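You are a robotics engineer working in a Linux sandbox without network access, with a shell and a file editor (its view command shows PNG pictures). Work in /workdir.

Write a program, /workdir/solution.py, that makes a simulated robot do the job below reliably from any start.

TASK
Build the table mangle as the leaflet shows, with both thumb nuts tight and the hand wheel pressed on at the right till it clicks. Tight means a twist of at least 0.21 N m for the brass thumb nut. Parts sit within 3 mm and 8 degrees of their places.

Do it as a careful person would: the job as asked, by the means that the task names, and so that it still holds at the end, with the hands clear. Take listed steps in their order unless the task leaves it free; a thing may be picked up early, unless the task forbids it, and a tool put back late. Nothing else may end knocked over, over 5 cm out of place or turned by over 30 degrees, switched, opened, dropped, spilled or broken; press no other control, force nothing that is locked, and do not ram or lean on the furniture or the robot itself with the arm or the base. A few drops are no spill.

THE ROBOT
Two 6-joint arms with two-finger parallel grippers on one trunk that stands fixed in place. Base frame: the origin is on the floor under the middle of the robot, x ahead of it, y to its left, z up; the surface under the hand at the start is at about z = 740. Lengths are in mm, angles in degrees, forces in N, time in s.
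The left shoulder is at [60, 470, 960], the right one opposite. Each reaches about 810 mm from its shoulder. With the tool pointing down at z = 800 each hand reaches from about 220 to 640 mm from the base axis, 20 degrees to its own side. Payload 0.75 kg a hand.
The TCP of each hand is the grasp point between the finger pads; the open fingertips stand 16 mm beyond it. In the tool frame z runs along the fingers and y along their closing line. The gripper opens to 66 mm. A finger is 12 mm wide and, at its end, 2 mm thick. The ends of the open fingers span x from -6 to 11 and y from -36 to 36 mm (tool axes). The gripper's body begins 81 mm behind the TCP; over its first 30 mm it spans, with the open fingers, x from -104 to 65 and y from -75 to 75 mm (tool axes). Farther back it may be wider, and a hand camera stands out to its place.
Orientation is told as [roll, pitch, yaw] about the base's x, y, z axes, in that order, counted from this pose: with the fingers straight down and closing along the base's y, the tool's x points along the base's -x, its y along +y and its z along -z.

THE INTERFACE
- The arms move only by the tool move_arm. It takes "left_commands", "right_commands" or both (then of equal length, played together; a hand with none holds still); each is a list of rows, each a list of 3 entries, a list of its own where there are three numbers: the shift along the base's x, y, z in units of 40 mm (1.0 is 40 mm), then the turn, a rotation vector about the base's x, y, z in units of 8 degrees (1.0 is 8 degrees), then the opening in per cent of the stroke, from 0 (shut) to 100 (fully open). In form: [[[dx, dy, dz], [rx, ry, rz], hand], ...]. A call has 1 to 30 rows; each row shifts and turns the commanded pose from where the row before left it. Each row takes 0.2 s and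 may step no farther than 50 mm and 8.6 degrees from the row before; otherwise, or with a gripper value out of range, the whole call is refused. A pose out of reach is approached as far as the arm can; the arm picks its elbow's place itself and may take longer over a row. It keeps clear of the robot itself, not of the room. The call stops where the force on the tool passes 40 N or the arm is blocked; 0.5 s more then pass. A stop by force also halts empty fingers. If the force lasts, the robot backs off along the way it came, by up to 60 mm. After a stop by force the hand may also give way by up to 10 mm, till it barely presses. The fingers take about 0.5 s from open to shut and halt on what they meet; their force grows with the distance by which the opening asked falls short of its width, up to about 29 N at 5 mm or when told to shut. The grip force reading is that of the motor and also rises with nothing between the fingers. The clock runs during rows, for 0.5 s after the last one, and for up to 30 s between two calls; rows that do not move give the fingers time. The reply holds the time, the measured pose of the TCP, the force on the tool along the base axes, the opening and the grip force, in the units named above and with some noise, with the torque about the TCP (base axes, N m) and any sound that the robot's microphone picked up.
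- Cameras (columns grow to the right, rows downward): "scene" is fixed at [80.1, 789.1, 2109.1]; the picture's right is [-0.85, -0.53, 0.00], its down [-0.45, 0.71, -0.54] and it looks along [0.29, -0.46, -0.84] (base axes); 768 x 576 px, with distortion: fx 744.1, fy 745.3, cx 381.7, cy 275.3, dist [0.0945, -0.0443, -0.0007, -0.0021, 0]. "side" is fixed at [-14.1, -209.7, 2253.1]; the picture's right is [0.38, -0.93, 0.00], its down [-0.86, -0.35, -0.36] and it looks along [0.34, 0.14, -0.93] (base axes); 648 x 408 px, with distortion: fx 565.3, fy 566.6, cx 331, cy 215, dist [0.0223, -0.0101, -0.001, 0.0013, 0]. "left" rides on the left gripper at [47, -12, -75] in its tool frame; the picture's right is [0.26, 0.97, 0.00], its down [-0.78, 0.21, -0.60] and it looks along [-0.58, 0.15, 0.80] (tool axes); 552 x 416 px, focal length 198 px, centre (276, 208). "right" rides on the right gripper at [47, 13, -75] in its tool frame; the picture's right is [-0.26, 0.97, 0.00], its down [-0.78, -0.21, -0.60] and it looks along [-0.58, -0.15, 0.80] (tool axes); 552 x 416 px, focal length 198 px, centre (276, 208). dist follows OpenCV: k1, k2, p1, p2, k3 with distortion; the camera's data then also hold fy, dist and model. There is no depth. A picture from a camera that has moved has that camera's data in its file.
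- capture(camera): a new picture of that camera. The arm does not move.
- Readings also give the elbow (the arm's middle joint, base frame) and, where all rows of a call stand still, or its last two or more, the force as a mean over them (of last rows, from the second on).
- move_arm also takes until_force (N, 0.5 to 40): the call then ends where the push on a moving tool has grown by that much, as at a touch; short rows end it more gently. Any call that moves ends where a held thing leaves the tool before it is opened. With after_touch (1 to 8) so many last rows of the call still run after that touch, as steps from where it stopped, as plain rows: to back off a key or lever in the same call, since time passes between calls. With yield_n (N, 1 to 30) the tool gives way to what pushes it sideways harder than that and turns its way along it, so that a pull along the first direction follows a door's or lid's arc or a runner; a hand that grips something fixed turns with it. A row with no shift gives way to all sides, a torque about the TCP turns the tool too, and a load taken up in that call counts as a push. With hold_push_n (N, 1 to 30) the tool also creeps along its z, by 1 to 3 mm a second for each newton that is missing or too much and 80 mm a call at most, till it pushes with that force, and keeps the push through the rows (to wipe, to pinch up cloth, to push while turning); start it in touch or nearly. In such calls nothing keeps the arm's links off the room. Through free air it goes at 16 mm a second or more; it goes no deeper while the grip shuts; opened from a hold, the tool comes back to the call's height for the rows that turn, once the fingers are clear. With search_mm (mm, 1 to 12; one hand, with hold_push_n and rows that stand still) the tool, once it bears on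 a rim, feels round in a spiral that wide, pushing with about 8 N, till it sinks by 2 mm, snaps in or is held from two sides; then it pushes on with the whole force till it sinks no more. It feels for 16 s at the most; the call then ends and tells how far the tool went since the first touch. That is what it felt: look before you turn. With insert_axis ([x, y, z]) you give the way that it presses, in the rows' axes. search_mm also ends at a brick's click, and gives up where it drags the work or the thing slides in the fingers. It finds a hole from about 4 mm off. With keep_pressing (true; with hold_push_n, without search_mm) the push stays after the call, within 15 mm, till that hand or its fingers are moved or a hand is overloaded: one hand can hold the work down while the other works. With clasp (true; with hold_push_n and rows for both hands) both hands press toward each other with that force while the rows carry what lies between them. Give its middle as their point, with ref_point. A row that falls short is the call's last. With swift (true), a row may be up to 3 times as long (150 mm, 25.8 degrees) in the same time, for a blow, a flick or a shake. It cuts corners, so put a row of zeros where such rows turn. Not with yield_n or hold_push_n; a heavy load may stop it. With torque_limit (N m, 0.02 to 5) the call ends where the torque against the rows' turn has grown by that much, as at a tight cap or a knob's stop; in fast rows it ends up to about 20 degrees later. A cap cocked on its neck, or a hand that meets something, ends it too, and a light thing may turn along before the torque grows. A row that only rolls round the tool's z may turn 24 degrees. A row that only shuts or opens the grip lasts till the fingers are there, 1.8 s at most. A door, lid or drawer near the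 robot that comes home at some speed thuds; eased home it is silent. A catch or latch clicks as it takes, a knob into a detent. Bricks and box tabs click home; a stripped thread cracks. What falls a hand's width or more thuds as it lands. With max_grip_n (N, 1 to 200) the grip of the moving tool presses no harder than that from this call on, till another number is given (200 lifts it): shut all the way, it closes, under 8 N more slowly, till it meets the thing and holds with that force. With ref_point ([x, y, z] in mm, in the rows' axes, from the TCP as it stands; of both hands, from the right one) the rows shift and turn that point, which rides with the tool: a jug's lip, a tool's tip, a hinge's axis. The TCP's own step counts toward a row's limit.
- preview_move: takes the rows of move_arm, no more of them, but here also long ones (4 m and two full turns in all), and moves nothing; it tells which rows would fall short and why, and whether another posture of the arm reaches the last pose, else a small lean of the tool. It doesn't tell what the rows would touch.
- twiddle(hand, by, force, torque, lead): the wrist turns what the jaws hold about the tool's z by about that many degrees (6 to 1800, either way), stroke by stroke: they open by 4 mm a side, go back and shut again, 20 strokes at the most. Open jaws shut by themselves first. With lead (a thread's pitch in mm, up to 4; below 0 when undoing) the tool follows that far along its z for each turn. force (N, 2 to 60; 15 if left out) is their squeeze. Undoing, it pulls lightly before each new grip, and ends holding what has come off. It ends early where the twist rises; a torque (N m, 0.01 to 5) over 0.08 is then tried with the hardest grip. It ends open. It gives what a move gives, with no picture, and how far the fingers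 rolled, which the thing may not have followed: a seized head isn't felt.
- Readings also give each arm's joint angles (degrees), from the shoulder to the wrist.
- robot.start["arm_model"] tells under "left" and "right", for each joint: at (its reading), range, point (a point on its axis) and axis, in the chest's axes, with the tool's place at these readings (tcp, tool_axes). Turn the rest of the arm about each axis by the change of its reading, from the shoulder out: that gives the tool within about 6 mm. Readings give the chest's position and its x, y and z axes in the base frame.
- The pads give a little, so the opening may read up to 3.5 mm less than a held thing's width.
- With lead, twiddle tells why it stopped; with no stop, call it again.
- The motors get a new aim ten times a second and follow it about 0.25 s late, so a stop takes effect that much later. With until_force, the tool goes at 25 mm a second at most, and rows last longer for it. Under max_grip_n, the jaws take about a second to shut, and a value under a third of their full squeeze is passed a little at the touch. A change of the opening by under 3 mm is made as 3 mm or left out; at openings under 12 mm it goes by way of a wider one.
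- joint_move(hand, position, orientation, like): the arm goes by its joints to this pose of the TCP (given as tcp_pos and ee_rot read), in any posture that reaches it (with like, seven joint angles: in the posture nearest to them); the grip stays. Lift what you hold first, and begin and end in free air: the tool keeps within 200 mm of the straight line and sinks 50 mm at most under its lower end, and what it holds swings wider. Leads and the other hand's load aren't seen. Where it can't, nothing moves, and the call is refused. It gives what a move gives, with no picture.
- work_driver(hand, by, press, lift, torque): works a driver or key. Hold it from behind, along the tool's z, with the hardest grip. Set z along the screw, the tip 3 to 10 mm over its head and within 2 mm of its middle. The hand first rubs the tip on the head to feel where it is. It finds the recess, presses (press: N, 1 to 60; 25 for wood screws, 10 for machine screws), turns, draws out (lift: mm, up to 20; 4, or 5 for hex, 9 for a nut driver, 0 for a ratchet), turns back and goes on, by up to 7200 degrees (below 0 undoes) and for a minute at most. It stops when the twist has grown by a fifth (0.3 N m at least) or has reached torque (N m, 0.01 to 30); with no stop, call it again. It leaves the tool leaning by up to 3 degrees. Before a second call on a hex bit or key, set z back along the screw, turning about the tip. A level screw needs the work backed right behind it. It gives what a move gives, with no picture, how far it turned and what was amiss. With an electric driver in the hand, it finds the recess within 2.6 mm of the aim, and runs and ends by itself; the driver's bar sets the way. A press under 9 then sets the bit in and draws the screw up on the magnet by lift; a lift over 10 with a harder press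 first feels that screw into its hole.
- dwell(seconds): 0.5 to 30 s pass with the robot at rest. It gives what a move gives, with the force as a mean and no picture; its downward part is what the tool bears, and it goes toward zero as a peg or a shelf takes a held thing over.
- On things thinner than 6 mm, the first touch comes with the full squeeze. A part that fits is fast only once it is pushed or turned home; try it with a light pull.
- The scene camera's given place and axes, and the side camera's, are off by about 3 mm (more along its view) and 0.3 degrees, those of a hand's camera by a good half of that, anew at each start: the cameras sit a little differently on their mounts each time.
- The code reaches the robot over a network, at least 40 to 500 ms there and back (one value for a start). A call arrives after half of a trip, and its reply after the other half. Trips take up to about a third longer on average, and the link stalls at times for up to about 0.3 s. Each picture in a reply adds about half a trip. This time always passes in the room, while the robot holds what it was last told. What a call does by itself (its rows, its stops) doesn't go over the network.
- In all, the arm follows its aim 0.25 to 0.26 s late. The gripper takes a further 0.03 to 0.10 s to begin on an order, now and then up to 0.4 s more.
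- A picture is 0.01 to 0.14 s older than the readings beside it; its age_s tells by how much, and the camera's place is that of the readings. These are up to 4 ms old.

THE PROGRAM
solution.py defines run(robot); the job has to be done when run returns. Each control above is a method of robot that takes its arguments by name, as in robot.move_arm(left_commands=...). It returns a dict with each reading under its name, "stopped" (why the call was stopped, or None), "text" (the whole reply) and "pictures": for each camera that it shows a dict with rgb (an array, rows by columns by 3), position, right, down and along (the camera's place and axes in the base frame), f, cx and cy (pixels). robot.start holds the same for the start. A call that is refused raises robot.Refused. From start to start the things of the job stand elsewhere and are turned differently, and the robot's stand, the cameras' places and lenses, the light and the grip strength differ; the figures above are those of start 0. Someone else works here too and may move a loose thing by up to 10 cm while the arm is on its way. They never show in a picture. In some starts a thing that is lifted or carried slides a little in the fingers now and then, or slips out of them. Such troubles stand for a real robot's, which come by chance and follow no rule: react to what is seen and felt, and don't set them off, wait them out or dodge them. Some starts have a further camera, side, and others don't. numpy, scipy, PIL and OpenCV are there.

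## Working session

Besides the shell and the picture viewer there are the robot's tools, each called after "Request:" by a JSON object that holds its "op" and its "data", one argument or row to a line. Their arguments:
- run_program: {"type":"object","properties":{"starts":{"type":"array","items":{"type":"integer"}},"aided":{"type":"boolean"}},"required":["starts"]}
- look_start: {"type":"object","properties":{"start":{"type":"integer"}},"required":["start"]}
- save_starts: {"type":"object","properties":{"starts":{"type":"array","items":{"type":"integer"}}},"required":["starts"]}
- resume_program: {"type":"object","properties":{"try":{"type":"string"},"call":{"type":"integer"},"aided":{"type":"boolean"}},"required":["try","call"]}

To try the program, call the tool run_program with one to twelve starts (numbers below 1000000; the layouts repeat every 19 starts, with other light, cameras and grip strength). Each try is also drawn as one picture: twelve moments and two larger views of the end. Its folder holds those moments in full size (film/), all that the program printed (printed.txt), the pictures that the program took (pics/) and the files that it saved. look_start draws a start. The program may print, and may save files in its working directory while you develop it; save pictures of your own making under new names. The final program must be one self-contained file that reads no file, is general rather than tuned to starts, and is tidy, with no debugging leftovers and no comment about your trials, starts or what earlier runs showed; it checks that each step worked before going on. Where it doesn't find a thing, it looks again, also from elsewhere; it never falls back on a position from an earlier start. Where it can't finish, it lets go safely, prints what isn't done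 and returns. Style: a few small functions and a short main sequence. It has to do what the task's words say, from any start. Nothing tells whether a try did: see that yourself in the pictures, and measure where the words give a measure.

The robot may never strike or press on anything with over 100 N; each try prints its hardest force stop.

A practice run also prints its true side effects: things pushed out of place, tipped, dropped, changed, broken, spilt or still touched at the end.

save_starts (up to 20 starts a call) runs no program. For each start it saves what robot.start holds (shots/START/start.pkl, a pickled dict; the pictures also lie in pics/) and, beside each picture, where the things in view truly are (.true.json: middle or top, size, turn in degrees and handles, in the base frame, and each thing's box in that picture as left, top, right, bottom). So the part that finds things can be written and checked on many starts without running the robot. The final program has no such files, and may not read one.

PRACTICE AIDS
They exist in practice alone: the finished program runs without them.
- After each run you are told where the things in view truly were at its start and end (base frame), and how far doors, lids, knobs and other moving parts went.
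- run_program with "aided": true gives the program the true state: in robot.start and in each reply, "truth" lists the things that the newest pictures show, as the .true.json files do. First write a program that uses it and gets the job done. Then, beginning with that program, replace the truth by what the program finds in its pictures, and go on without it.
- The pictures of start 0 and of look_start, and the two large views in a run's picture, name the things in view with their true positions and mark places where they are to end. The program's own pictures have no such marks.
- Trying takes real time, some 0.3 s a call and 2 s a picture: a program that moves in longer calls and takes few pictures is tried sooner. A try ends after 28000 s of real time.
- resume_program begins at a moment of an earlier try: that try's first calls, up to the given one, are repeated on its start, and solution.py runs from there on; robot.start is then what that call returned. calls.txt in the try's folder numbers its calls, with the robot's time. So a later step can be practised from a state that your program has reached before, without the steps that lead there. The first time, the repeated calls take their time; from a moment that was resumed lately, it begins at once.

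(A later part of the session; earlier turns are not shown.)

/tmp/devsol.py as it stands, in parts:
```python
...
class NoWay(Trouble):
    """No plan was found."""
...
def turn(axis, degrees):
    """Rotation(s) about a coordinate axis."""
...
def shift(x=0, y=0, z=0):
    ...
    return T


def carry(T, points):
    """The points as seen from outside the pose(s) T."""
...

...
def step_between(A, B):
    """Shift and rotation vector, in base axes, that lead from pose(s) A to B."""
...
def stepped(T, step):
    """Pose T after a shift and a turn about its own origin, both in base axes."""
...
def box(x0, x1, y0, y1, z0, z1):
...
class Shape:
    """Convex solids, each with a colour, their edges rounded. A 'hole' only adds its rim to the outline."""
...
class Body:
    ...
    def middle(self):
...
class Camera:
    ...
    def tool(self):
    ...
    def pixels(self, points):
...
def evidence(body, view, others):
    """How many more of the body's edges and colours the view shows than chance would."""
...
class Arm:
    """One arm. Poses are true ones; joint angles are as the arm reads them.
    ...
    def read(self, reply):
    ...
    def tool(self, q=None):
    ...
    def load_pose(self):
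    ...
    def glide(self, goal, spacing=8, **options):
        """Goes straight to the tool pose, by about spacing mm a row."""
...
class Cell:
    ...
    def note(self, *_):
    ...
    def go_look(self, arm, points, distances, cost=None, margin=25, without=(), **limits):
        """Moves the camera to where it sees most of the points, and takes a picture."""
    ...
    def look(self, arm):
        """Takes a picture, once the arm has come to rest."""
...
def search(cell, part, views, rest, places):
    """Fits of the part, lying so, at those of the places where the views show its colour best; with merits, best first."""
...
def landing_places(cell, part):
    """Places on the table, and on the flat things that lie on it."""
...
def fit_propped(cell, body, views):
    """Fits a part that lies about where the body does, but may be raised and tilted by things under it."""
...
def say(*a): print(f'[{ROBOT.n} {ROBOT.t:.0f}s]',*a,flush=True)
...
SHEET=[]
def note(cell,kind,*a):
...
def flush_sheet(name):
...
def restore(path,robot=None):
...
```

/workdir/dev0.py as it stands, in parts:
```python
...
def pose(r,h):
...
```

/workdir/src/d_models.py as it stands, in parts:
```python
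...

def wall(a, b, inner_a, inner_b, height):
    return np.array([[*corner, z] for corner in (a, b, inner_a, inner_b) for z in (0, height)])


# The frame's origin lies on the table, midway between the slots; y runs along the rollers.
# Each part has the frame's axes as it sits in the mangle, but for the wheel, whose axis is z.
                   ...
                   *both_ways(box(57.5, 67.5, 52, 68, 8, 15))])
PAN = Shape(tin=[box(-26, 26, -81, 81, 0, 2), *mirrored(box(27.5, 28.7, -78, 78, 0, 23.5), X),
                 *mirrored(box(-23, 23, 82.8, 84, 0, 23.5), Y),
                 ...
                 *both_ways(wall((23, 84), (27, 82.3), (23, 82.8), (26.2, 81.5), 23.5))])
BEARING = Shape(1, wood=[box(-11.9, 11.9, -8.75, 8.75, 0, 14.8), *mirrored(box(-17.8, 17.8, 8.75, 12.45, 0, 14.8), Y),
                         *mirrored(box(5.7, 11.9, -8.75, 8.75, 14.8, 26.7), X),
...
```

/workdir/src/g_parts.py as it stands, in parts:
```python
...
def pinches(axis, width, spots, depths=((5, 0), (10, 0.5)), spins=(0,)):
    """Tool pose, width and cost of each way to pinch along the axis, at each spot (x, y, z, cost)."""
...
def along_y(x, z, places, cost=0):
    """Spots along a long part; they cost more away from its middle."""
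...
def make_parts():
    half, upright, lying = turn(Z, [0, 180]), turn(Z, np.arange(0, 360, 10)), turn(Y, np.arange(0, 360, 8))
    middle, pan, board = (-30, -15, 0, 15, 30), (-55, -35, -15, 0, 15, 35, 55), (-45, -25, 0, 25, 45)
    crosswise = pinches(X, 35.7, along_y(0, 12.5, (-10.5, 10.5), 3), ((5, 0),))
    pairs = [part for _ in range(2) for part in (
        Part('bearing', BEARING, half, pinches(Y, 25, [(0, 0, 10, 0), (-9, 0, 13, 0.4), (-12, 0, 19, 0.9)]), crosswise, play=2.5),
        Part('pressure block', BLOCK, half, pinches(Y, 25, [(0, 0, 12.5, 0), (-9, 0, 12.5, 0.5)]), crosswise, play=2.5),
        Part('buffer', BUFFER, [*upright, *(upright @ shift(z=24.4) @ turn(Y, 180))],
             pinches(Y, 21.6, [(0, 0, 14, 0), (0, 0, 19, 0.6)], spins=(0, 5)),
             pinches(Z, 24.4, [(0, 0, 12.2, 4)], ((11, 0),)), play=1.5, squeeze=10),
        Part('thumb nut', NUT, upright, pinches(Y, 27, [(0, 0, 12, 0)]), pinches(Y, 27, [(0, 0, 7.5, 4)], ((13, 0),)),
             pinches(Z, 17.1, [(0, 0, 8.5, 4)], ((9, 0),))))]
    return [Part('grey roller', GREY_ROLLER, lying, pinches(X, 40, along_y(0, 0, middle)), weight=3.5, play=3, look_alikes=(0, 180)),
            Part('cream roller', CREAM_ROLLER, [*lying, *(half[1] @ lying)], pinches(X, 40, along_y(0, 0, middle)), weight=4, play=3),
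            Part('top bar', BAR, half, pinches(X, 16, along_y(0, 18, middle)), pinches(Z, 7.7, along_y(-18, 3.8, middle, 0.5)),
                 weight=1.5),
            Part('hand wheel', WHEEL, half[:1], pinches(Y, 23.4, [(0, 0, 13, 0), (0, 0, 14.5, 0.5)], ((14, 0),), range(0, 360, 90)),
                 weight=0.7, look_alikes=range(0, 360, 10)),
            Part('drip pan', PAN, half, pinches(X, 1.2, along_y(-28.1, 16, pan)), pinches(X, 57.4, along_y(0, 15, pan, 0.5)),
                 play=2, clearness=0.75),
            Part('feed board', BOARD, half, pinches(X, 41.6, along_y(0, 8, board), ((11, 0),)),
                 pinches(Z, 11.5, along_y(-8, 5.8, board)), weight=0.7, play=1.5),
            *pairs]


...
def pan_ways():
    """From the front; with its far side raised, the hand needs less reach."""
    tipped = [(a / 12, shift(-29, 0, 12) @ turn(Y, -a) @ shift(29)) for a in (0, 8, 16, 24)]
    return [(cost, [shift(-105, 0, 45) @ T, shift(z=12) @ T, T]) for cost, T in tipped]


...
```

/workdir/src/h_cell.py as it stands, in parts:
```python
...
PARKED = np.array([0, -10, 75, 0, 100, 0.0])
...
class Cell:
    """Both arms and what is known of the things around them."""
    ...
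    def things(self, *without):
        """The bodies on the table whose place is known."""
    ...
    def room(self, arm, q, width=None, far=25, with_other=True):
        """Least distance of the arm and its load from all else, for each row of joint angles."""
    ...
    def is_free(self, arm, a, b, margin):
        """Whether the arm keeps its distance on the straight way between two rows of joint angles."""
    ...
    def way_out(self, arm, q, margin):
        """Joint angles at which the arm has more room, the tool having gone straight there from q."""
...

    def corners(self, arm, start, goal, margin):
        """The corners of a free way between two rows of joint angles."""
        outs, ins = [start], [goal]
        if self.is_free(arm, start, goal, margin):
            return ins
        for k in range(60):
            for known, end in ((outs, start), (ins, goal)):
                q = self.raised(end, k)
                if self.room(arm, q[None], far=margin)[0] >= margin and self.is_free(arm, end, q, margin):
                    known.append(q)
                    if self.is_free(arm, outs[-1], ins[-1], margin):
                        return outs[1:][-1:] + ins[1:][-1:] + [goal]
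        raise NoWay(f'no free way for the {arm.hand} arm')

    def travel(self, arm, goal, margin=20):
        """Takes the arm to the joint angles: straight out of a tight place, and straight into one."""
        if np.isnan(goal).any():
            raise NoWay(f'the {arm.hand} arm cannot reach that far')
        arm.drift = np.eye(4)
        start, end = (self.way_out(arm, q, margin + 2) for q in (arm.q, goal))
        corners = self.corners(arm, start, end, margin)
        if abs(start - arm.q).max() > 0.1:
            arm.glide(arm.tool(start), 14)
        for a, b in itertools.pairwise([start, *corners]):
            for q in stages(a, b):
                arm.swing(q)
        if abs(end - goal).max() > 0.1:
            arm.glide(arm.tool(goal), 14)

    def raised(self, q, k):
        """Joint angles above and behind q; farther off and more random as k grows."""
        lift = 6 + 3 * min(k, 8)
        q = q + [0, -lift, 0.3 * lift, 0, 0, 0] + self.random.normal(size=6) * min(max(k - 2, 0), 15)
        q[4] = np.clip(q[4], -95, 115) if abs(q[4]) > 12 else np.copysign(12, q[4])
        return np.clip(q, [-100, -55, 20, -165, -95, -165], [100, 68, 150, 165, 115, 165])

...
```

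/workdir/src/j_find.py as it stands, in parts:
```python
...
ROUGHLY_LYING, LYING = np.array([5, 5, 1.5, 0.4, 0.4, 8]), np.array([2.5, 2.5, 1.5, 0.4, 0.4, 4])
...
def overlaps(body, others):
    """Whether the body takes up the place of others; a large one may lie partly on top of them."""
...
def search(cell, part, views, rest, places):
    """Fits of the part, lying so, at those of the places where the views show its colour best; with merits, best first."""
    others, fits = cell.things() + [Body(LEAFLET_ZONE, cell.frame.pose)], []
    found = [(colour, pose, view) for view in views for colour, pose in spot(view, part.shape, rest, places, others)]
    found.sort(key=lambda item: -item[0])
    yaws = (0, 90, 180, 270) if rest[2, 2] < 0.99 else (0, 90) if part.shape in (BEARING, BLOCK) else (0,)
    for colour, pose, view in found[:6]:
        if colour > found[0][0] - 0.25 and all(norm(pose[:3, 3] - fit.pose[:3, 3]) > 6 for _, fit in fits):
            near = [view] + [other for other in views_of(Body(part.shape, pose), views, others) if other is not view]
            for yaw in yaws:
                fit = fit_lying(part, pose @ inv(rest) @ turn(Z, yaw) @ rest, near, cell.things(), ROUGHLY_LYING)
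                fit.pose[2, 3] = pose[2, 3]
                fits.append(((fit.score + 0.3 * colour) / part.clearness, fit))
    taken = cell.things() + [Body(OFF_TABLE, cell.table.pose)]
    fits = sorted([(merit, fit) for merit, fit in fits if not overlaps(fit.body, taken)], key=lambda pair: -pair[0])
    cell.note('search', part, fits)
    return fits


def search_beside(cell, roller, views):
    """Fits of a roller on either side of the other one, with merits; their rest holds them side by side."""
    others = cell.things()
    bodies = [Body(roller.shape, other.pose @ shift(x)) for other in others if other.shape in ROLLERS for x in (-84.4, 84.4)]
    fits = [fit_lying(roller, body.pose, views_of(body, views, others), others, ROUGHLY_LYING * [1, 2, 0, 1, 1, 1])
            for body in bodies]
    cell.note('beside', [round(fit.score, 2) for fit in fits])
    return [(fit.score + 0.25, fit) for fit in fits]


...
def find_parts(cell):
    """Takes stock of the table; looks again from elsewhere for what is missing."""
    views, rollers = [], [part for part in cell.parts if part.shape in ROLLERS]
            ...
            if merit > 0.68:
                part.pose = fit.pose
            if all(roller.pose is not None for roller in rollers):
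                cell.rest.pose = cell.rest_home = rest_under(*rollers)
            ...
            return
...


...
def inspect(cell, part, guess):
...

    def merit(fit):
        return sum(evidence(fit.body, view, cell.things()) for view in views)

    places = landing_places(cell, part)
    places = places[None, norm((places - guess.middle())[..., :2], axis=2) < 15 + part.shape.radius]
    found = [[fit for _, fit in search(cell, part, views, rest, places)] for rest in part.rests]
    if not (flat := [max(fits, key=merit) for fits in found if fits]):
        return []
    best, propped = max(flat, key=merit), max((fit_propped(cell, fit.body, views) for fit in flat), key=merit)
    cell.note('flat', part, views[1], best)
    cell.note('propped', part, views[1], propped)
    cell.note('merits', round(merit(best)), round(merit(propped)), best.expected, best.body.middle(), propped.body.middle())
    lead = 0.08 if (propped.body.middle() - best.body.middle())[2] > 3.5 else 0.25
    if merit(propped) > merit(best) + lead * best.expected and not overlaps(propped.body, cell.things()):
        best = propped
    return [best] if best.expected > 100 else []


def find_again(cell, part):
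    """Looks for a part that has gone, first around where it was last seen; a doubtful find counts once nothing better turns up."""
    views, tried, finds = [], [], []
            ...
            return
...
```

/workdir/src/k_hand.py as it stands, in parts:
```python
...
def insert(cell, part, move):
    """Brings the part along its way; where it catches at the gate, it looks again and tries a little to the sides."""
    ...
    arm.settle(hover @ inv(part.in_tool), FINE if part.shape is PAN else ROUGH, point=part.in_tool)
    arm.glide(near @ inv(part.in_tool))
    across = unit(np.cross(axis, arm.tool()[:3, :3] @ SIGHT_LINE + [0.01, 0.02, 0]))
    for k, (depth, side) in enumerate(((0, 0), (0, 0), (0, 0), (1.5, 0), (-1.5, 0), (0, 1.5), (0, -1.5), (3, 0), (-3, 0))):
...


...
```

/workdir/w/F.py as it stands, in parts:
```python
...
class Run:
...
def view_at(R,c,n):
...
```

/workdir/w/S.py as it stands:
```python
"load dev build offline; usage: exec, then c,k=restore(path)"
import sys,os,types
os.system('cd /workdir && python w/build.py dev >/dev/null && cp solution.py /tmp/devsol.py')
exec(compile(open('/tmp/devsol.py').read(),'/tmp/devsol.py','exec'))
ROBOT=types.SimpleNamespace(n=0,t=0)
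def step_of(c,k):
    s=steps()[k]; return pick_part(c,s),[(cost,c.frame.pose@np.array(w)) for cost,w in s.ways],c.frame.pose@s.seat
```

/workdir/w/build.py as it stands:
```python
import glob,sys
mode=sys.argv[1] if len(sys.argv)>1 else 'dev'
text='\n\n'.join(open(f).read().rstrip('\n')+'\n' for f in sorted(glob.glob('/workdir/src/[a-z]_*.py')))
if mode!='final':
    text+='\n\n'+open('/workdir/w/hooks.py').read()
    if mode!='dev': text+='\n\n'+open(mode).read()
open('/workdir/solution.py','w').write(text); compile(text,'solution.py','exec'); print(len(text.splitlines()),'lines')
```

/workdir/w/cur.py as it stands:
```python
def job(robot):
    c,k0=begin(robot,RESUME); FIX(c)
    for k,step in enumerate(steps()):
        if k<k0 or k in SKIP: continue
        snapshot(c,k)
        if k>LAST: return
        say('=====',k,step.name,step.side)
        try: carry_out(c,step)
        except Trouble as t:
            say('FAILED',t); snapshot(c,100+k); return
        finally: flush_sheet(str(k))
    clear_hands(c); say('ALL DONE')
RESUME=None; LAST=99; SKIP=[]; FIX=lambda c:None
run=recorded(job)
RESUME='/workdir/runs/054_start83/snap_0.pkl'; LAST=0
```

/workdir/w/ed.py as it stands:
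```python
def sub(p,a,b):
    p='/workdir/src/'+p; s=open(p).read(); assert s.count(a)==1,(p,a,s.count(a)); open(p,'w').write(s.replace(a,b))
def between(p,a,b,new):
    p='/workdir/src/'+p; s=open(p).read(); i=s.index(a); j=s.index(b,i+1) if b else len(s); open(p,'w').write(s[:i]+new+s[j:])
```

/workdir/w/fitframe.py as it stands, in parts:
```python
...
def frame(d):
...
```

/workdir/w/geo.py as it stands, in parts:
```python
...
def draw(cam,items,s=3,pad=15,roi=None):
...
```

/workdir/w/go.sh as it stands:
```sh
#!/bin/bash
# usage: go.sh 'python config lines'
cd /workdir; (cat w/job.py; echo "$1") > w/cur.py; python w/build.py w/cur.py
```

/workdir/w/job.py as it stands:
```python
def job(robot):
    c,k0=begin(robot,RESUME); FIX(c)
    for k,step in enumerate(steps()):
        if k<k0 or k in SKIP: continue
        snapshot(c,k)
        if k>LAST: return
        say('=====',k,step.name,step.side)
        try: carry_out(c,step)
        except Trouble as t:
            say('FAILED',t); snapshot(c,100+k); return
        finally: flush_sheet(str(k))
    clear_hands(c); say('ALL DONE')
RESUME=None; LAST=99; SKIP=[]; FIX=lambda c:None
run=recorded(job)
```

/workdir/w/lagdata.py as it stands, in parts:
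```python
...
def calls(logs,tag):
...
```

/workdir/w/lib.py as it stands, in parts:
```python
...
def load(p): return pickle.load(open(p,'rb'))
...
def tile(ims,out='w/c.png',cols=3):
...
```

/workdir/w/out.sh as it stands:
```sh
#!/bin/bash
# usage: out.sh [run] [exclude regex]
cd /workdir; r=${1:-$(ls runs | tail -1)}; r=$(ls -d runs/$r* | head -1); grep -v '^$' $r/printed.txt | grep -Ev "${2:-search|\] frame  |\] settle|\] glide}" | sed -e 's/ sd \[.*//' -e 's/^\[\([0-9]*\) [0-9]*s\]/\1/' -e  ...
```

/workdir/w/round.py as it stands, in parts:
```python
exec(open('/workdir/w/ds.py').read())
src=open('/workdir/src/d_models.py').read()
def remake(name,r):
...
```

View /tmp/a.jpg

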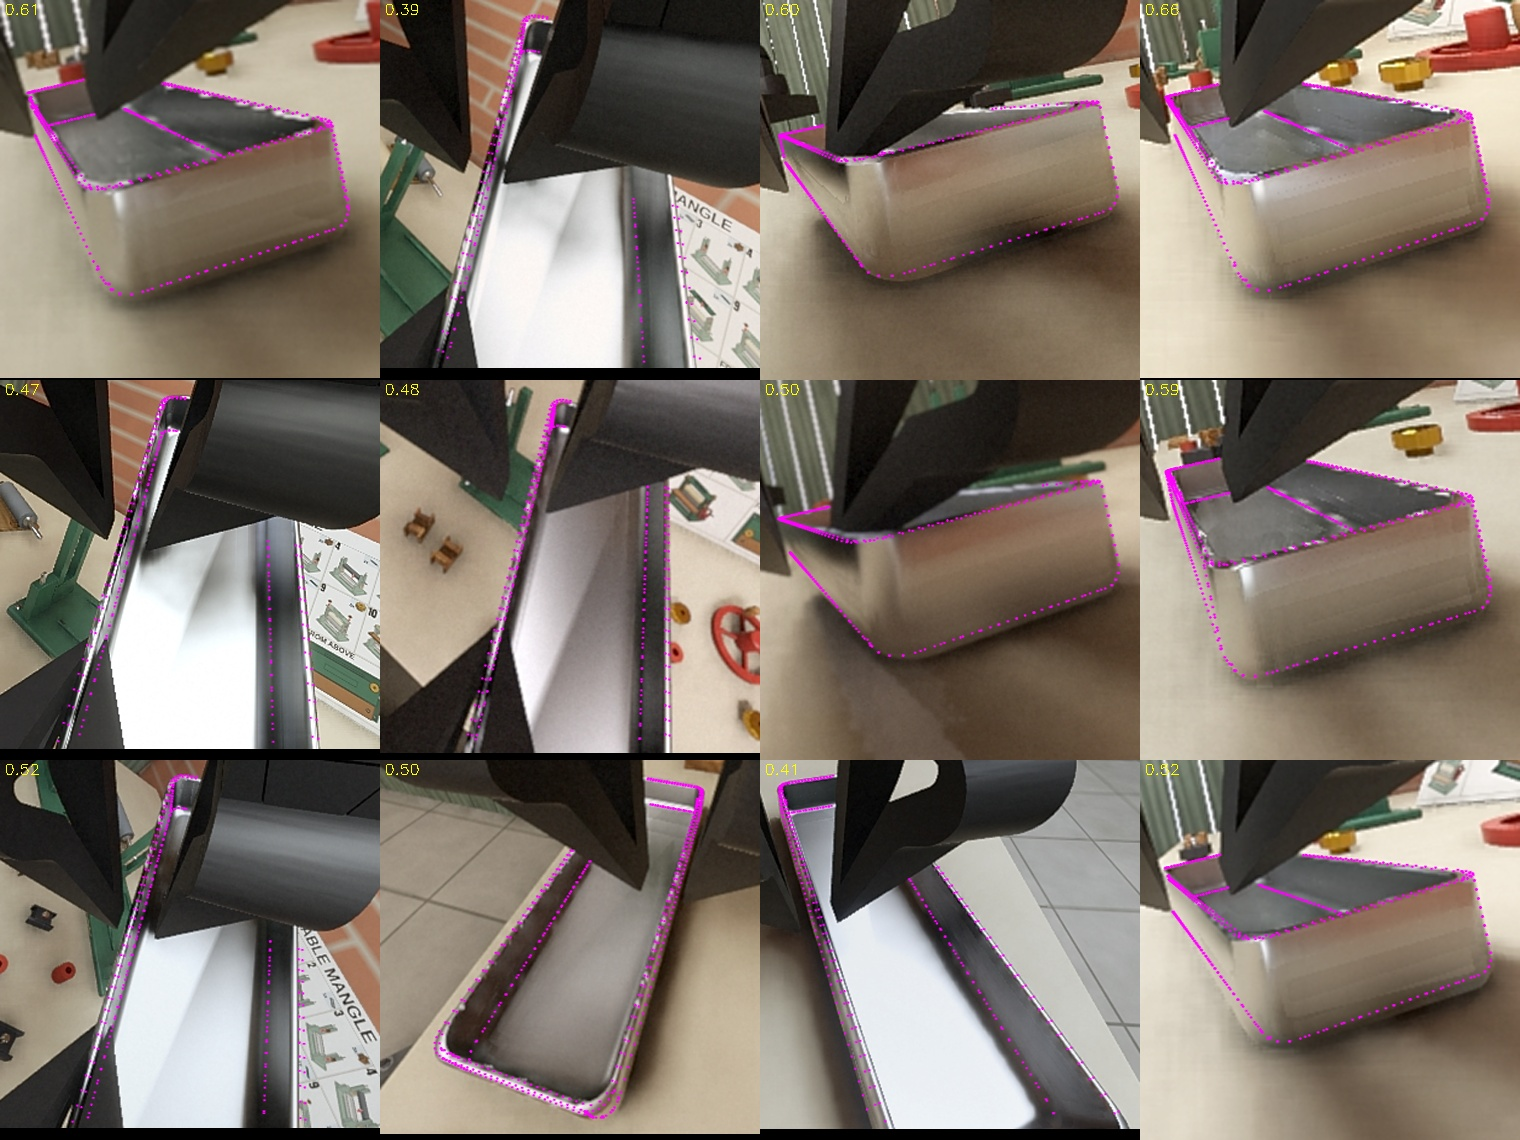

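```bash
cd /workdir && cat > /tmp/e2.py <<'E'
exec(open('/workdir/w/ed.py').read())
between('d_models.py',"def wall(","# The frame's origin",'''def tray(x, y, profile):
    """Bottom and walls that a profile (radius, height) sweeps round the four corners (x, y)."""
    centres = np.repeat([[x, y, 0], [-x, y, 0], [-x, -y, 0], [x, -y, 0]], 4, axis=0)
    angles = np.arange(16) * 30 - np.arange(16) // 4 * 30
    sections = carry(turn(Z, angles), np.insert(profile, 1, 0, axis=1)) + centres[:, None]
    return [np.vstack(sections[:, :2]), *np.hstack([sections[:, 1:], np.roll(sections[:, 1:], 1, axis=0)])]


''')
between('d_models.py',"PAN = Shape","BEARING = ","PAN = Shape(tin=tray(23.4, 78.7, [(0.8, 0), (4.3, 2), (5.5, 5), (5.5, 23.7), (4.3, 23.7)]))\n")
sub('g_parts.py',"along_y(-28.1, 16, pan)), pinches(X, 57.4,","along_y(-28.3, 16, pan)), pinches(X, 57.8,")
sub('g_parts.py',"shift(-105, 0, 45) @ T","shift(-100, 0, 28) @ T")
sub('g_parts.py','"""From the front; with its far side raised, the hand needs less reach."""','"""From the front, led by its round corners; with its far side raised, the hand needs less reach."""')
sub('k_hand.py',"    arm.glide(near @ inv(part.in_tool))\n    across","    arm.glide(near @ inv(part.in_tool), 2.5)\n    across")
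between('h_cell.py',"    def corners(","    def travel",'''    def corners(self, arm, start, goal, margin):
        """The corners of a free way between two rows of joint angles; ways grow from both ends till they can be joined."""
        outs, ins = [[start]], [[goal]]
        if self.is_free(arm, start, goal, margin):
            return [goal]
        for k in range(200):
            for ways in (outs, ins):
                way = ways[0 if k < 25 else self.random.integers(len(ways))]
                q = self.wander(way[-1], k)
                if self.room(arm, q[None], far=margin)[0] >= margin and self.is_free(arm, way[-1], q, margin):
                    ways.append([*way, q])
                    if self.is_free(arm, outs[-1][-1], ins[-1][-1], margin):
                        return outs[-1][1:] + ins[-1][::-1]
        raise NoWay(f'no free way for the {arm.hand} arm')

''')
between('h_cell.py',"    def raised(","        q = q + [0, -lift",'''    def wander(self, q, k):
        """Joint angles near q: above and behind it at first, and ever more random as k grows."""
        lift = 6 + 3 * min(k, 8) if k < 25 else self.random.uniform(-8, 16)
''')
E
python /tmp/e2.py; cat > /tmp/t5.py <<'E'
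exec(open('/workdir/w/F.py').read())
import warnings; warnings.simplefilter('ignore')
R=Run('055_start83'); R.calls=[0]*91+R.calls; c,k=restore('/workdir/runs/054_start83/snap_0.pkl'); a,b=c.arms.values(); pan=c.parts[4]
print(len(pan.grips),[xyz(r) for r in pan.rests]); pan.pose=None
ns=[n for n in range(160,171) if R.calls[n][0]=='capture']; print(ns)
V=[view_at(R,c,n) for n in ns]
for views in (V[-2:],V[-1:],V[-2:-1],V[:1]):
  for rest in pan.rests:
    places=landing_places(c,pan); places=places[None,norm((places-[371,87,0])[...,:2],axis=2)<105]
    Cell.note=lambda *a:None; F=[f for _,f in search(c,pan,views,rest,places)]; m=lambda f:round(sum(evidence(f.body,v,c.things()) for v in views))
    if F: f=max(F,key=m); g=fit_propped(c,f.body,views); print(m(f),round(f.score,2),f.expected,'/',m(g),round(g.score,2),end=' | ')
  print()
F={(f['n'],f['kind']):f for f in R.fits}; f=F[(211,'held')]
for x in (a,b): x.read(R.calls[213][2])
b.load=pan; pan.in_tool=inv(f['tool'])@f['pose']
for i in range(5):
    s=c.way_out(a,a.q,22); t=time.time()
    try: print(len(c.corners(a,s,PARKED,20)),end=' ')
    except NoWay as e: print(e)
    print(round(time.time()-t,1))
E
timeout 500 python -u /tmp/t5.py
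```

```text
1649 [array([-0.,  0.,  0.,  0.,  0.,  0.]), array([-5.9,  0. , 28.9, -0. , 90. ,  0. ]), array([  0. ,   0. ,  23.7, 180. ,   0. , 180. ])]
[164, 166, 168, 170]
1 0.61 1300 / 388 0.59 | 244 0.71 834 / 248 0.67 | 
-24 0.63 650 / 185 0.59 | 144 0.69 417 / 128 0.74 | 
-27 0.62 650 / 203 0.59 | 124 0.71 417 / 122 0.68 | 
239 0.53 490 / 295 0.7 | 207 0.54 394 / 253 0.65 | 259 0.75 356 / 274 0.81 | 
7 4.5
5 1.8
6 4.7
6 1.4
9 3.3
```

```bash
cd /workdir && cat > /tmp/t5.py <<'E'
exec(open('/workdir/w/F.py').read())
import warnings; warnings.simplefilter('ignore')
R=Run('055_start83'); R.calls=[0]*91+R.calls; c,k=restore('/workdir/runs/054_start83/snap_0.pkl'); a,b=c.arms.values(); pan=c.parts[4]
pan.pose=None; ims=[]
views=[view_at(R,c,n) for n in (166,170)]
for rest in pan.rests[::2]:
    places=landing_places(c,pan); places=places[None,norm((places-[371,87,0])[...,:2],axis=2)<105]
    Cell.note=lambda *a:None; F=[f for _,f in search(c,pan,views,rest,places)]; m=lambda f:[round(evidence(f.body,v,c.things())) for v in views]
    print([(m(f),xyz(f.pose)) for f in F])
    f=max(F,key=lambda f:sum(m(f))); g=fit_propped(c,f.body,views); print(m(f),round(f.score,2),f.expected,'/',m(g),round(g.score,2),xyz(g.pose))
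    ims+=[draw(v,[x.body],size=420,text=str(m(x))) for x in (f,g) for v in views]
ims+=[draw(v,[g.body],size=420,dots=False) for v in views]
tile(ims,'/tmp/a.jpg',4)
E
timeout 500 python -u /tmp/t5.py
```

```text
[([71, -109], array([372. ,  89. , 740.3,   0.2,   0.3, 179.2]))]
[71, -109] 0.46 1281 / [171, 171] 0.57 [370.9  87.5 738.6   0.3   1.  179.3]
[([133, 131], array([ 371.4,   87.4,  764. , -179.8,   -0.2,   -0.3])), ([159, 123], array([371.4,  87.5, 764. , 179.8,   0.2, 179.7])), ([-168, -101], array([ 381.5,   90. ,  764. , -179.9,   -0.1,   94.7])), ([-168, -96], array([382.6,  90.1, 764. , 179.9,   0. , -84.3]))]
[159, 123] 0.63 814 / [146, 106] 0.62 [ 371.    87.7  763.8  179.6    2.4 -180. ]
```

View /tmp/a.jpg

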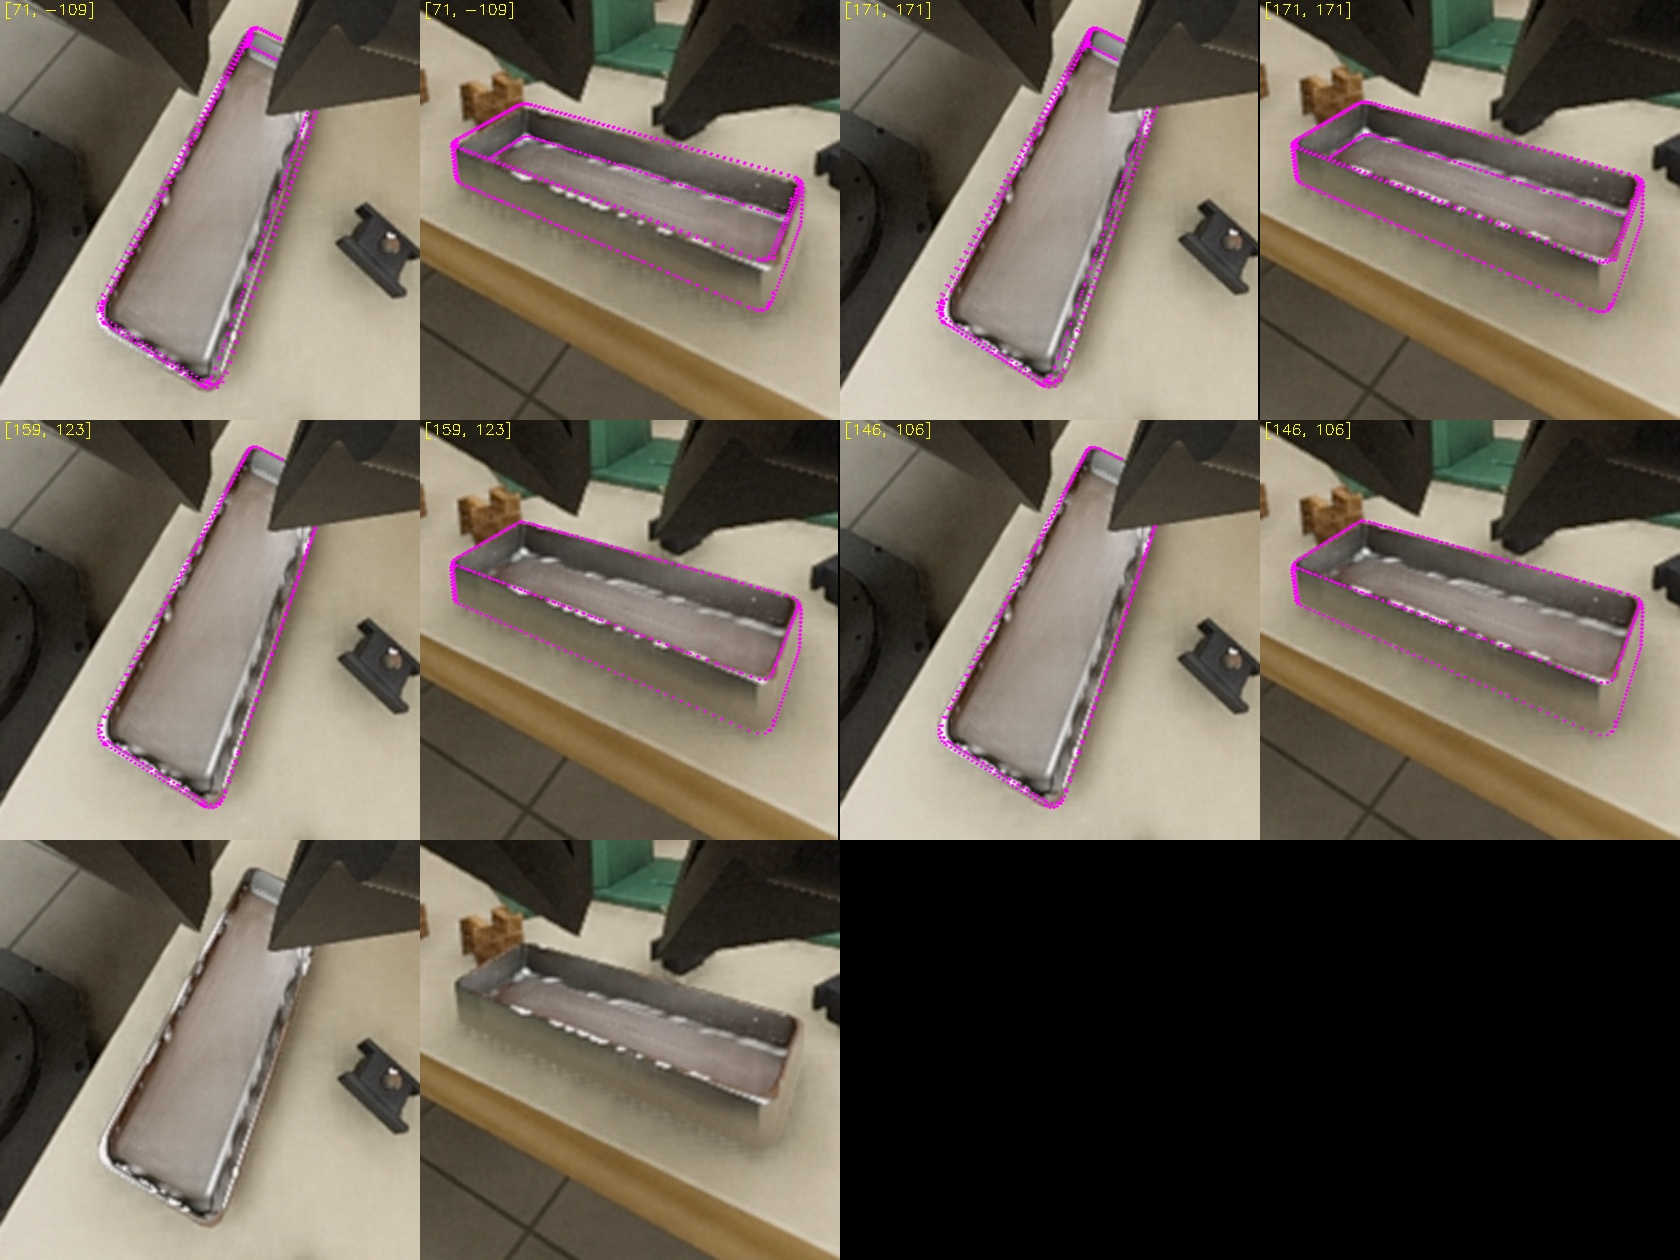

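```bash
cd /workdir && cat > /tmp/e2.py <<'E'
exec(open('/workdir/w/ed.py').read())
sub('j_find.py',"                fit.pose[2, 3] = pose[2, 3]\n","")
sub('j_find.py',"others, ROUGHLY_LYING * [1, 2, 0, 1, 1, 1])\n            for body in bodies]","others, ROUGHLY_LYING) for body in bodies]")
sub('j_find.py',"""                part.pose = fit.pose
""","""                part.pose = shift(z=(cell.table.pose @ part.rests[0] - fit.pose)[2, 3]) @ fit.pose
""")
between('j_find.py',"    def merit(fit):","def find_again",'''    def merit(fit):
        return sum(evidence(fit.body, view, cell.things()) for view in views) + 0.04 * fit.expected * (fit.pose[2, 2] > 0.9)

    places = landing_places(cell, part)
    places = places[None, norm((places - guess.middle())[..., :2], axis=2) < 15 + part.shape.radius]
    found = [[fit for _, fit in search(cell, part, views, rest, places)] for rest in part.rests]
    if not (flat := [max(fits, key=merit) for fits in found if fits]):
        return []
    best, propped = max(flat, key=merit), max((fit_propped(cell, fit.body, views) for fit in flat), key=merit)
    cell.note('flat', part, views[1], best)
    cell.note('propped', part, views[1], propped)
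    cell.note('merits', [round(merit(f)) for f in flat], round(merit(propped)), best.expected, best.body.middle(), propped.body.middle())
    lead = 0.08 if (propped.body.middle() - best.body.middle())[2] > 3.5 else 0.15
    if merit(propped) > merit(best) + lead * best.expected and not overlaps(propped.body, cell.things()):
        best = propped
    best.pose[2, 3] += max(cell.table.pose[2, 3] - carry(best.pose, part.shape.points)[:, 2].min(), 0)
    return [best] if best.expected > 100 else []


''')
E
python /tmp/e2.py; timeout 500 python -u /tmp/t5.py | cut -c1-200;  w/go.sh "RESUME='/workdir/runs/054_start83/snap_0.pkl'; LAST=0"; cat w/drop.py
```

```text
[([114, 134], array([372. ,  89. , 737.7,   0.2,   0.3, 179.2]))]
[114, 134] 0.46 1281 / [176, 167] 0.58 [370.9  87.6 738.6   0.3   1.  179.3]
[([123, 135], array([ 371.4,   87.4,  764.1, -179.8,   -0.2,   -0.3])), ([160, 122], array([371.4,  87.5, 764.1, 179.8,   0.2, 179.7])), ([-162, -86], array([ 381.5,   90. ,  765.9, -179.9,   -0.1,   
[160, 122] 0.63 814 / [143, 117] 0.62 [370.9  87.5 763.8 179.6   2.3 180. ]
2240 lines
import random as _r
DROP={'at':None}
_swing=Arm.swing
def swing2(arm,q):
    if arm.load and DROP['at'] is not None:
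        DROP['at']-=1
        if DROP['at']<0:
            DROP['at']=None
            _swing(arm,arm.q+(q-arm.q)*_r.uniform(0.15,0.9)) if q[4]*arm.q[4]>0 else None
            say('DROP',arm.load.name,arm.load_pose()[:3,3]); arm.set_fingers(66); arm.set_fingers(66); raise Stopped('dropped')
    _swing(arm,q)
Arm.swing=swing2
_inspect=inspect
def inspect(cell,part,guess):
    _inspect(cell,part,guess)
    T=[t for t in ROBOT.truth or [] if part.name in t['name']]
    say('INSPECTED',part.name,None if part.pose is None else (part.middle(),round(float(np.degrees(np.arccos(np.clip(part.pose[2,2],-1,1)))))),[t.get('centre') for t in T])
def job(robot):
    c,k0=begin(robot,RESUME); broken=False; _r.seed(int(abs(c.frame.pose[0,3])*1e4)+SEED)
    for k,step in enumerate(steps()):
        if k<k0 or k in SKIP: continue
        snapshot(c,k); say('=====',k,step.name,step.side)
        part=pick_part(c,step); ways=[(cost,c.frame.pose@np.array(w)) for cost,w in step.ways]
        DROP['at']=None if part.shape in ROLLERS else _r.choice([0,0,1])
        try:
            if not broken: carry_out(c,step)
            elif part.shape not in ROLLERS:
                for n in range(5):
                    try:
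                        put_down(c); m=fetch(c,part,ways)
                        if DROP['at'] is not None: c.travel(m.arm,m.arm.joints(m.way[0]@m.grip,m.bend))
                        DROP['at']=None; say('RECOVERED'); put_down(c); find_again(c,part); break
                    except Trouble as t: print(t)
                else: say('FAILED')
                part.name+='_'
        except Trouble as t:
            say('FAILED',t); snapshot(c,100+k); broken=True; part.name+='_'
        finally: flush_sheet(str(k))
        if broken:
            for a in c.arms.values():
                if a.load: a.set_fingers(66); a.load.pose=None; a.load=None
            for p in c.parts:
                if p.pose is None: p.pose=shift(2000,0,0)
    say('ALL DONE' if not broken else 'END')
run=recorded(job); SEED=0
```

Request:
{"op": "resume_program", "data": {
  "try": "054_start83",
  "call": 91
}}

```text
start 83: the program ran to its end; ended at 438 s after 151 calls; force stops 0; side effects: none; picture: runs/056_start83/film.png
truly, at the start (base frame, mm): drip pan middle [434.0, -296.0, 752.0], turned -84.0 degrees; wooden bearing middle [392.0, 286.0, 753.0], turned -94.0 degrees; pressure block middle [454.0, 86.0, 754.0], turned -107.0 degrees; rubber buffer middle [368.0, -106.0, 752.0], turned -67.0 degrees; wooden bearing middle [412.0, 210.0, 753.0], turned -108.0 degrees; pressure block middle [444.0, -14.0, 754.0], turned -116.0 degrees; rubber buffer middle [429.0, -107.0, 752.0], turned -113.0 degrees; grey roller middle [782.0, 300.0, 768.0], turned 159.0 degrees; cream roller middle [708.0, 343.0, 768.0], turned -21.0 degrees; top bar middle [540.0, 311.0, 753.0], turned -122.0 degrees; feed board middle [393.0, 459.0, 746.0], turned -85.0 degrees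; brass thumb nut middle [532.0, -160.0, 748.0], turned -64.0 degrees; brass thumb nut middle [606.0, -300.0, 748.0], turned -74.0 degrees; hand wheel middle [633.0, -205.0, 757.0], turned -66.0 degrees
truly, at the end (base frame, mm): drip pan middle [589.0, 100.0, 764.0], turned 89.0 degrees; wooden bearing middle [392.0, 286.0, 753.0], turned -94.0 degrees; pressure block middle [454.0, 86.0, 754.0], turned -107.0 degrees; rubber buffer middle [368.0, -106.0, 752.0], turned -67.0 degrees; wooden bearing middle [412.0, 210.0, 753.0], turned -108.0 degrees; pressure block middle [444.0, -14.0, 754.0], turned -116.0 degrees; rubber buffer middle [429.0, -107.0, 752.0], turned -113.0 degrees; grey roller middle [782.0, 300.0, 768.0], turned 159.0 degrees; cream roller middle [708.0, 343.0, 768.0], turned -21.0 degrees; top bar middle [540.0, 311.0, 753.0], turned -122.0 degrees; feed board middle [393.0, 459.0, 746.0], turned -85.0 degrees; brass thumb nut middle [532.0, -160.0, 748.0], turned -64.0 degrees; brass thumb nut middle [606.0, -300.0, 748.0], turned -74.0 degrees; hand wheel middle [633.0, -205.0, 757.0], turned -66.0 degrees; roller rest middle [747.0, 328.0, 748.0], turned -111.0 degrees
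```

```bash
cd /workdir && w/out.sh 056 | head -60
```

```text
91 == SNAP 0
91 ===== 0 drip pan 0
91 take:r c1.6 w58 t54 az96v L26 z0
100 loose drip pan right 0.57 391 [-0.5 1.2 -0.4 0.1 -0.2 -0. ]
102 loose drip pan right 0.49 289 [ 0.2 -0.2 -0. -0.1 0. -0.2]
104 width 57.3 57.8 33.0 [-0.4 0.6 0.3 0.1 0. 0.2]
105 held drip pan right 0.56 326 [-0.3 -0.3 -0.2 -0.3 -0.2 0.1]
107 held drip pan right 0.64 279 [-0.1 -0. -0. -0. 0. 0.1]
107 pass:r c1.1 w58 t104 az20v L32 z271 >pass:l c0.4 w1 t47 az-1v L45 z271
115 held drip pan right 0.45 195 [0.1 0. 0. 0.1 0.2 0.1]
121 loose drip pan left 0.68 191 [-1.6 -0.8 -1.4 0.1 0.8 0.5]
123 loose drip pan left 0.46 113 [-0.7 -0.6 -0.9 -0.3 0.3 0.2]
125 width 2.1 1.2 32.6 [ 0.6 0.9 1.1 -0.1 -0.3 -0. ]
126 held drip pan left 0.50 58 [-0. -0.2 0.1 0.2 -0. -0.4]
138 held drip pan left 0.69 56 [-0. -0. 0.1 -0.5 -0.1 0.1]
138 put:l c2.8 w1 t17 az-21^ L14 z20
141 held drip pan left 0.42 34 [-0. -0. 0.1 -1.1 -0.2 -0.2]
144 aside drip pan right 0.47 301 [-2.2 1.4 0.1 0.6 0.8 0.1]
155 held drip pan left 0.16 13 [ 0. -0.1 -0. 0.4 0. -0.1]
the drip pan has shifted in the fingers
156 pass:l c1.8 w1 t45 az-5v L37 z288 >pass:r c1.1 w1 t92 az39v L36 z288
160 held drip pan left 0.33 27 [-0. -0. 0. -0.2 -0.1 -0.2]
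170 loose drip pan right 0.23 90 [-0.6 1.6 1.9 -0.7 0.2 -0.3]
the drip pan was not where it had been
171 put:l c1.4 w1 t8 az-112^ L30 z0
175 held drip pan left 0.25 20 [ 0. 0.1 -0. 0.1 0.1 0.2]
177 lay [ 0.6 -1.3 -0.4 -0.1 0.1 -0.4]
193 flat drip pan left 0.56 715 [ 4.2 -2.9 -2.6 0.4 0.1 2.3]
193 propped drip pan left 0.59 754 [ 0.2 -0.1 -0.3 0.1 -0.3 0.2]
193 merits [400, -66, 379] 445 1269 [518.1 454.9 749.6] [518.5 454.8 749. ]
193 take:l c0.8 w1 t12 az51v L31 z1
199 loose drip pan left 0.53 220 [-1. 2. -1.3 -0.2 -0.1 0.5]
202 loose drip pan left 0.46 149 [ 0.1 -0.4 0.2 -0. 0. -0.3]
204 width 2.1 1.2 33.5 [-0.8 1.3 0.2 -0. 0.3 0. ]
205 held drip pan left 0.43 59 [ 0.1 0.1 0.1 -0.7 0.1 -0.1]
207 held drip pan left 0.48 37 [ 0. -0. -0. 0.2 0. 0.1]
207 put:l c2.6 w1 t14 az-60v L11 z16
214 held drip pan left 0.51 38 [-4. 0.1 1.8 1.1 0. -0.7]
220 aside drip pan right 0.44 245 [-1.3 3.4 2.3 -1.1 -0.3 0.6]
227 held drip pan left 0.57 43 [-0. 0.1 -0. 0.1 0.1 0.1]
231 approach [-0.3 0.4 -0.9 0.1 0.1 0.1] [0. 0. 0.]
232 slide 7.2 9.1 [-0.7 0.6 7.2 0.2 0.3 0.1] [ 0.5 -0.7 0.8]
233 slide 6.2 7.1 [-0.1 0.4 6.2 0.1 0.1 0.1] [ 8.8 -6.7 -1.5]
234 slide 4.2 5.1 [-0.5 0.5 4.2 0.1 0.2 0.1] [ 3.4 -4.1 1.1]
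235 slide 2.6 3.1 [0.3 0.4 2.6 0. 0. 0.2] [ 3.8 -3.9 1.5]
236 slide 0.9 1.1 [-0. 0.5 0.9 0. -0. 0.2] [ 4.7 -4.2 1.6]
237 slide 0.4 -0.9 [ 0.8 -0.4 0.4 -0.1 -0. 0.2] [-0.1 -1.4 2.1]
238 held drip pan left 0.53 40 [-0. 0. -0. 0.2 -0.2 0. ]
238 misfit [1. 1.1]
242 seat drip pan left 0.66 191 [-0.8 -0.9 -1.2 0.7 1.1 -0.1]
242 == SNAP 1
cpu 47 calls 242
```

```bash
cd /workdir && cat > /tmp/cfg.py <<'E'
RESUME='/workdir/runs/054_start83/snap_0.pkl'; LAST=0
_glide=Arm.glide
def FIX(c): globals()['C']=c
def glide2(arm,goal,spacing=8,**o):
    if spacing!=2.5: return _glide(arm,goal,spacing,**o)
    other=C.other(arm); C.things(); pts=carry(C.frame.pose,box(-80,-50,-90,-80,50,70))
    C.go_look(other,pts,(130,170),steepest=70,flattest=45)
    a=arm.tool(); s=step_between(a,goal)
    for k in range(0,9):
        _glide(arm,stepped(a,s*k/22),2.5); v=C.look(other); C.things()
        t=[t for t in ROBOT.truth if 'pan' in t['name']][0]
        say('step',xyz(inv(C.frame.pose)@arm.load_pose()),arm.load.middle(),t['centre'],t['yaw'],t['tilt'],arm.force,arm.width)
        u=v.pixels(pts.mean(0)[None])[0].astype(int); SHEET.append(draw(v,[arm.load,C.frame],roi=(u[0]-50,u[1]-50,u[0]+50,u[1]+50),size=330,dots=k==0))
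    del SHEET[:-9]; flush_sheet('x'); raise KeyError
Arm.glide=glide2
E
w/go.sh "$(cat /tmp/cfg.py)"
```

```text
2254 lines
```

Request:
{"op": "resume_program", "data": {
  "try": "054_start83",
  "call": 91,
  "aided": true
}}

```text
start 83: the program ran to its end; ended at 296 s after 86 calls; force stops 0; side effects: mangle pan is still touched; picture: runs/057_start83/film.png
truly, at the start (base frame, mm): drip pan middle [434.0, -296.0, 752.0], turned -84.0 degrees; wooden bearing middle [392.0, 286.0, 753.0], turned -94.0 degrees; pressure block middle [454.0, 86.0, 754.0], turned -107.0 degrees; rubber buffer middle [368.0, -106.0, 752.0], turned -67.0 degrees; wooden bearing middle [412.0, 210.0, 753.0], turned -108.0 degrees; pressure block middle [444.0, -14.0, 754.0], turned -116.0 degrees; rubber buffer middle [429.0, -107.0, 752.0], turned -113.0 degrees; grey roller middle [782.0, 300.0, 768.0], turned 159.0 degrees; cream roller middle [708.0, 343.0, 768.0], turned -21.0 degrees; top bar middle [540.0, 311.0, 753.0], turned -122.0 degrees; feed board middle [393.0, 459.0, 746.0], turned -85.0 degrees; brass thumb nut middle [532.0, -160.0, 748.0], turned -64.0 degrees; brass thumb nut middle [606.0, -300.0, 748.0], turned -74.0 degrees; hand wheel middle [633.0, -205.0, 757.0], turned -66.0 degrees
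truly, at the end (base frame, mm): drip pan middle [502.0, 78.0, 789.0], turned -96.0 degrees; wooden bearing middle [392.0, 286.0, 753.0], turned -94.0 degrees; pressure block middle [454.0, 86.0, 754.0], turned -107.0 degrees; rubber buffer middle [368.0, -106.0, 752.0], turned -67.0 degrees; wooden bearing middle [412.0, 210.0, 753.0], turned -108.0 degrees; pressure block middle [444.0, -14.0, 754.0], turned -116.0 degrees; rubber buffer middle [429.0, -107.0, 752.0], turned -113.0 degrees; grey roller middle [782.0, 300.0, 768.0], turned 159.0 degrees; cream roller middle [708.0, 343.0, 768.0], turned -21.0 degrees; top bar middle [540.0, 311.0, 753.0], turned -122.0 degrees; feed board middle [393.0, 459.0, 746.0], turned -85.0 degrees; brass thumb nut middle [532.0, -160.0, 748.0], turned -64.0 degrees; brass thumb nut middle [606.0, -300.0, 748.0], turned -74.0 degrees; hand wheel middle [633.0, -205.0, 757.0], turned -66.0 degrees; roller rest middle [747.0, 328.0, 748.0], turned -111.0 degrees; mangle leaflet middle [844.0, -256.0, 873.0], turned -82.0 degrees
```

```bash
cd /workdir && w/out.sh 057 | grep -E 'put|aside|step'
```

```text
143 put:l c2.7 w1 t17 az-20^ L14 z20
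151 aside drip pan right 0.42 244 [-2.4 7.5 2.1 -2.1 0.7 1.4]
161 step [-101.6 0.6 47.3 -0.4 -15.9 0.2] [485.4 101.4 799. ] [486.0, 90.0, 799.0] -90.0 17 [-1.2 1.1 0.1] 2.1
163 step [-100.1 -0.1 46.2 -0.4 -15.9 0.1] [486.9 100.7 797.9] [488.0, 90.0, 798.0] -90.0 17 [-1.7 2.5 0.4] 2.1
165 step [-95. 0.1 45. -0.4 -16.1 0. ] [491.9 100.9 796.7] [493.0, 90.0, 797.0] -90.0 17 [-1.7 1.3 -0.9] 2.1
167 step [-92. -0.6 44.5 -0.3 -16.1 -0.3] [495. 100.3 796.2] [496.0, 89.0, 796.0] -91.0 17 [-2.6 2.4 -0.1] 2.1
169 step [-90.5 -2.5 43.8 -0.1 -16. -1. ] [496.5 98.4 795.5] [497.0, 87.0, 795.0] -92.0 17 [-4.4 3.5 0. ] 2.1
171 step [-89. -4.8 42. 0.2 -15.5 -1.9] [498.1 96.1 793.8] [498.0, 85.0, 794.0] -93.0 16 [-5.6 3.2 -0.3] 2.1
173 step [-86.5 -7.4 40.7 0.4 -15.7 -2.6] [500.5 93.5 792.5] [500.0, 82.0, 792.0] -95.0 17 [-6.7 3.3 1.4] 2.3
175 step [-86. -9.2 38.8 0.5 -15.3 -3.2] [501.1 91.7 790.5] [501.0, 80.0, 791.0] -95.0 17 [-6.2 4.1 1. ] 2.3
177 step [-84.8 -10.7 37.5 1. -15. -3.9] [502.4 90.2 789.3] [502.0, 78.0, 789.0] -96.0 16 [-8.2 3.3 -0.9] 2.3
 try: carry_out(c,step)
```

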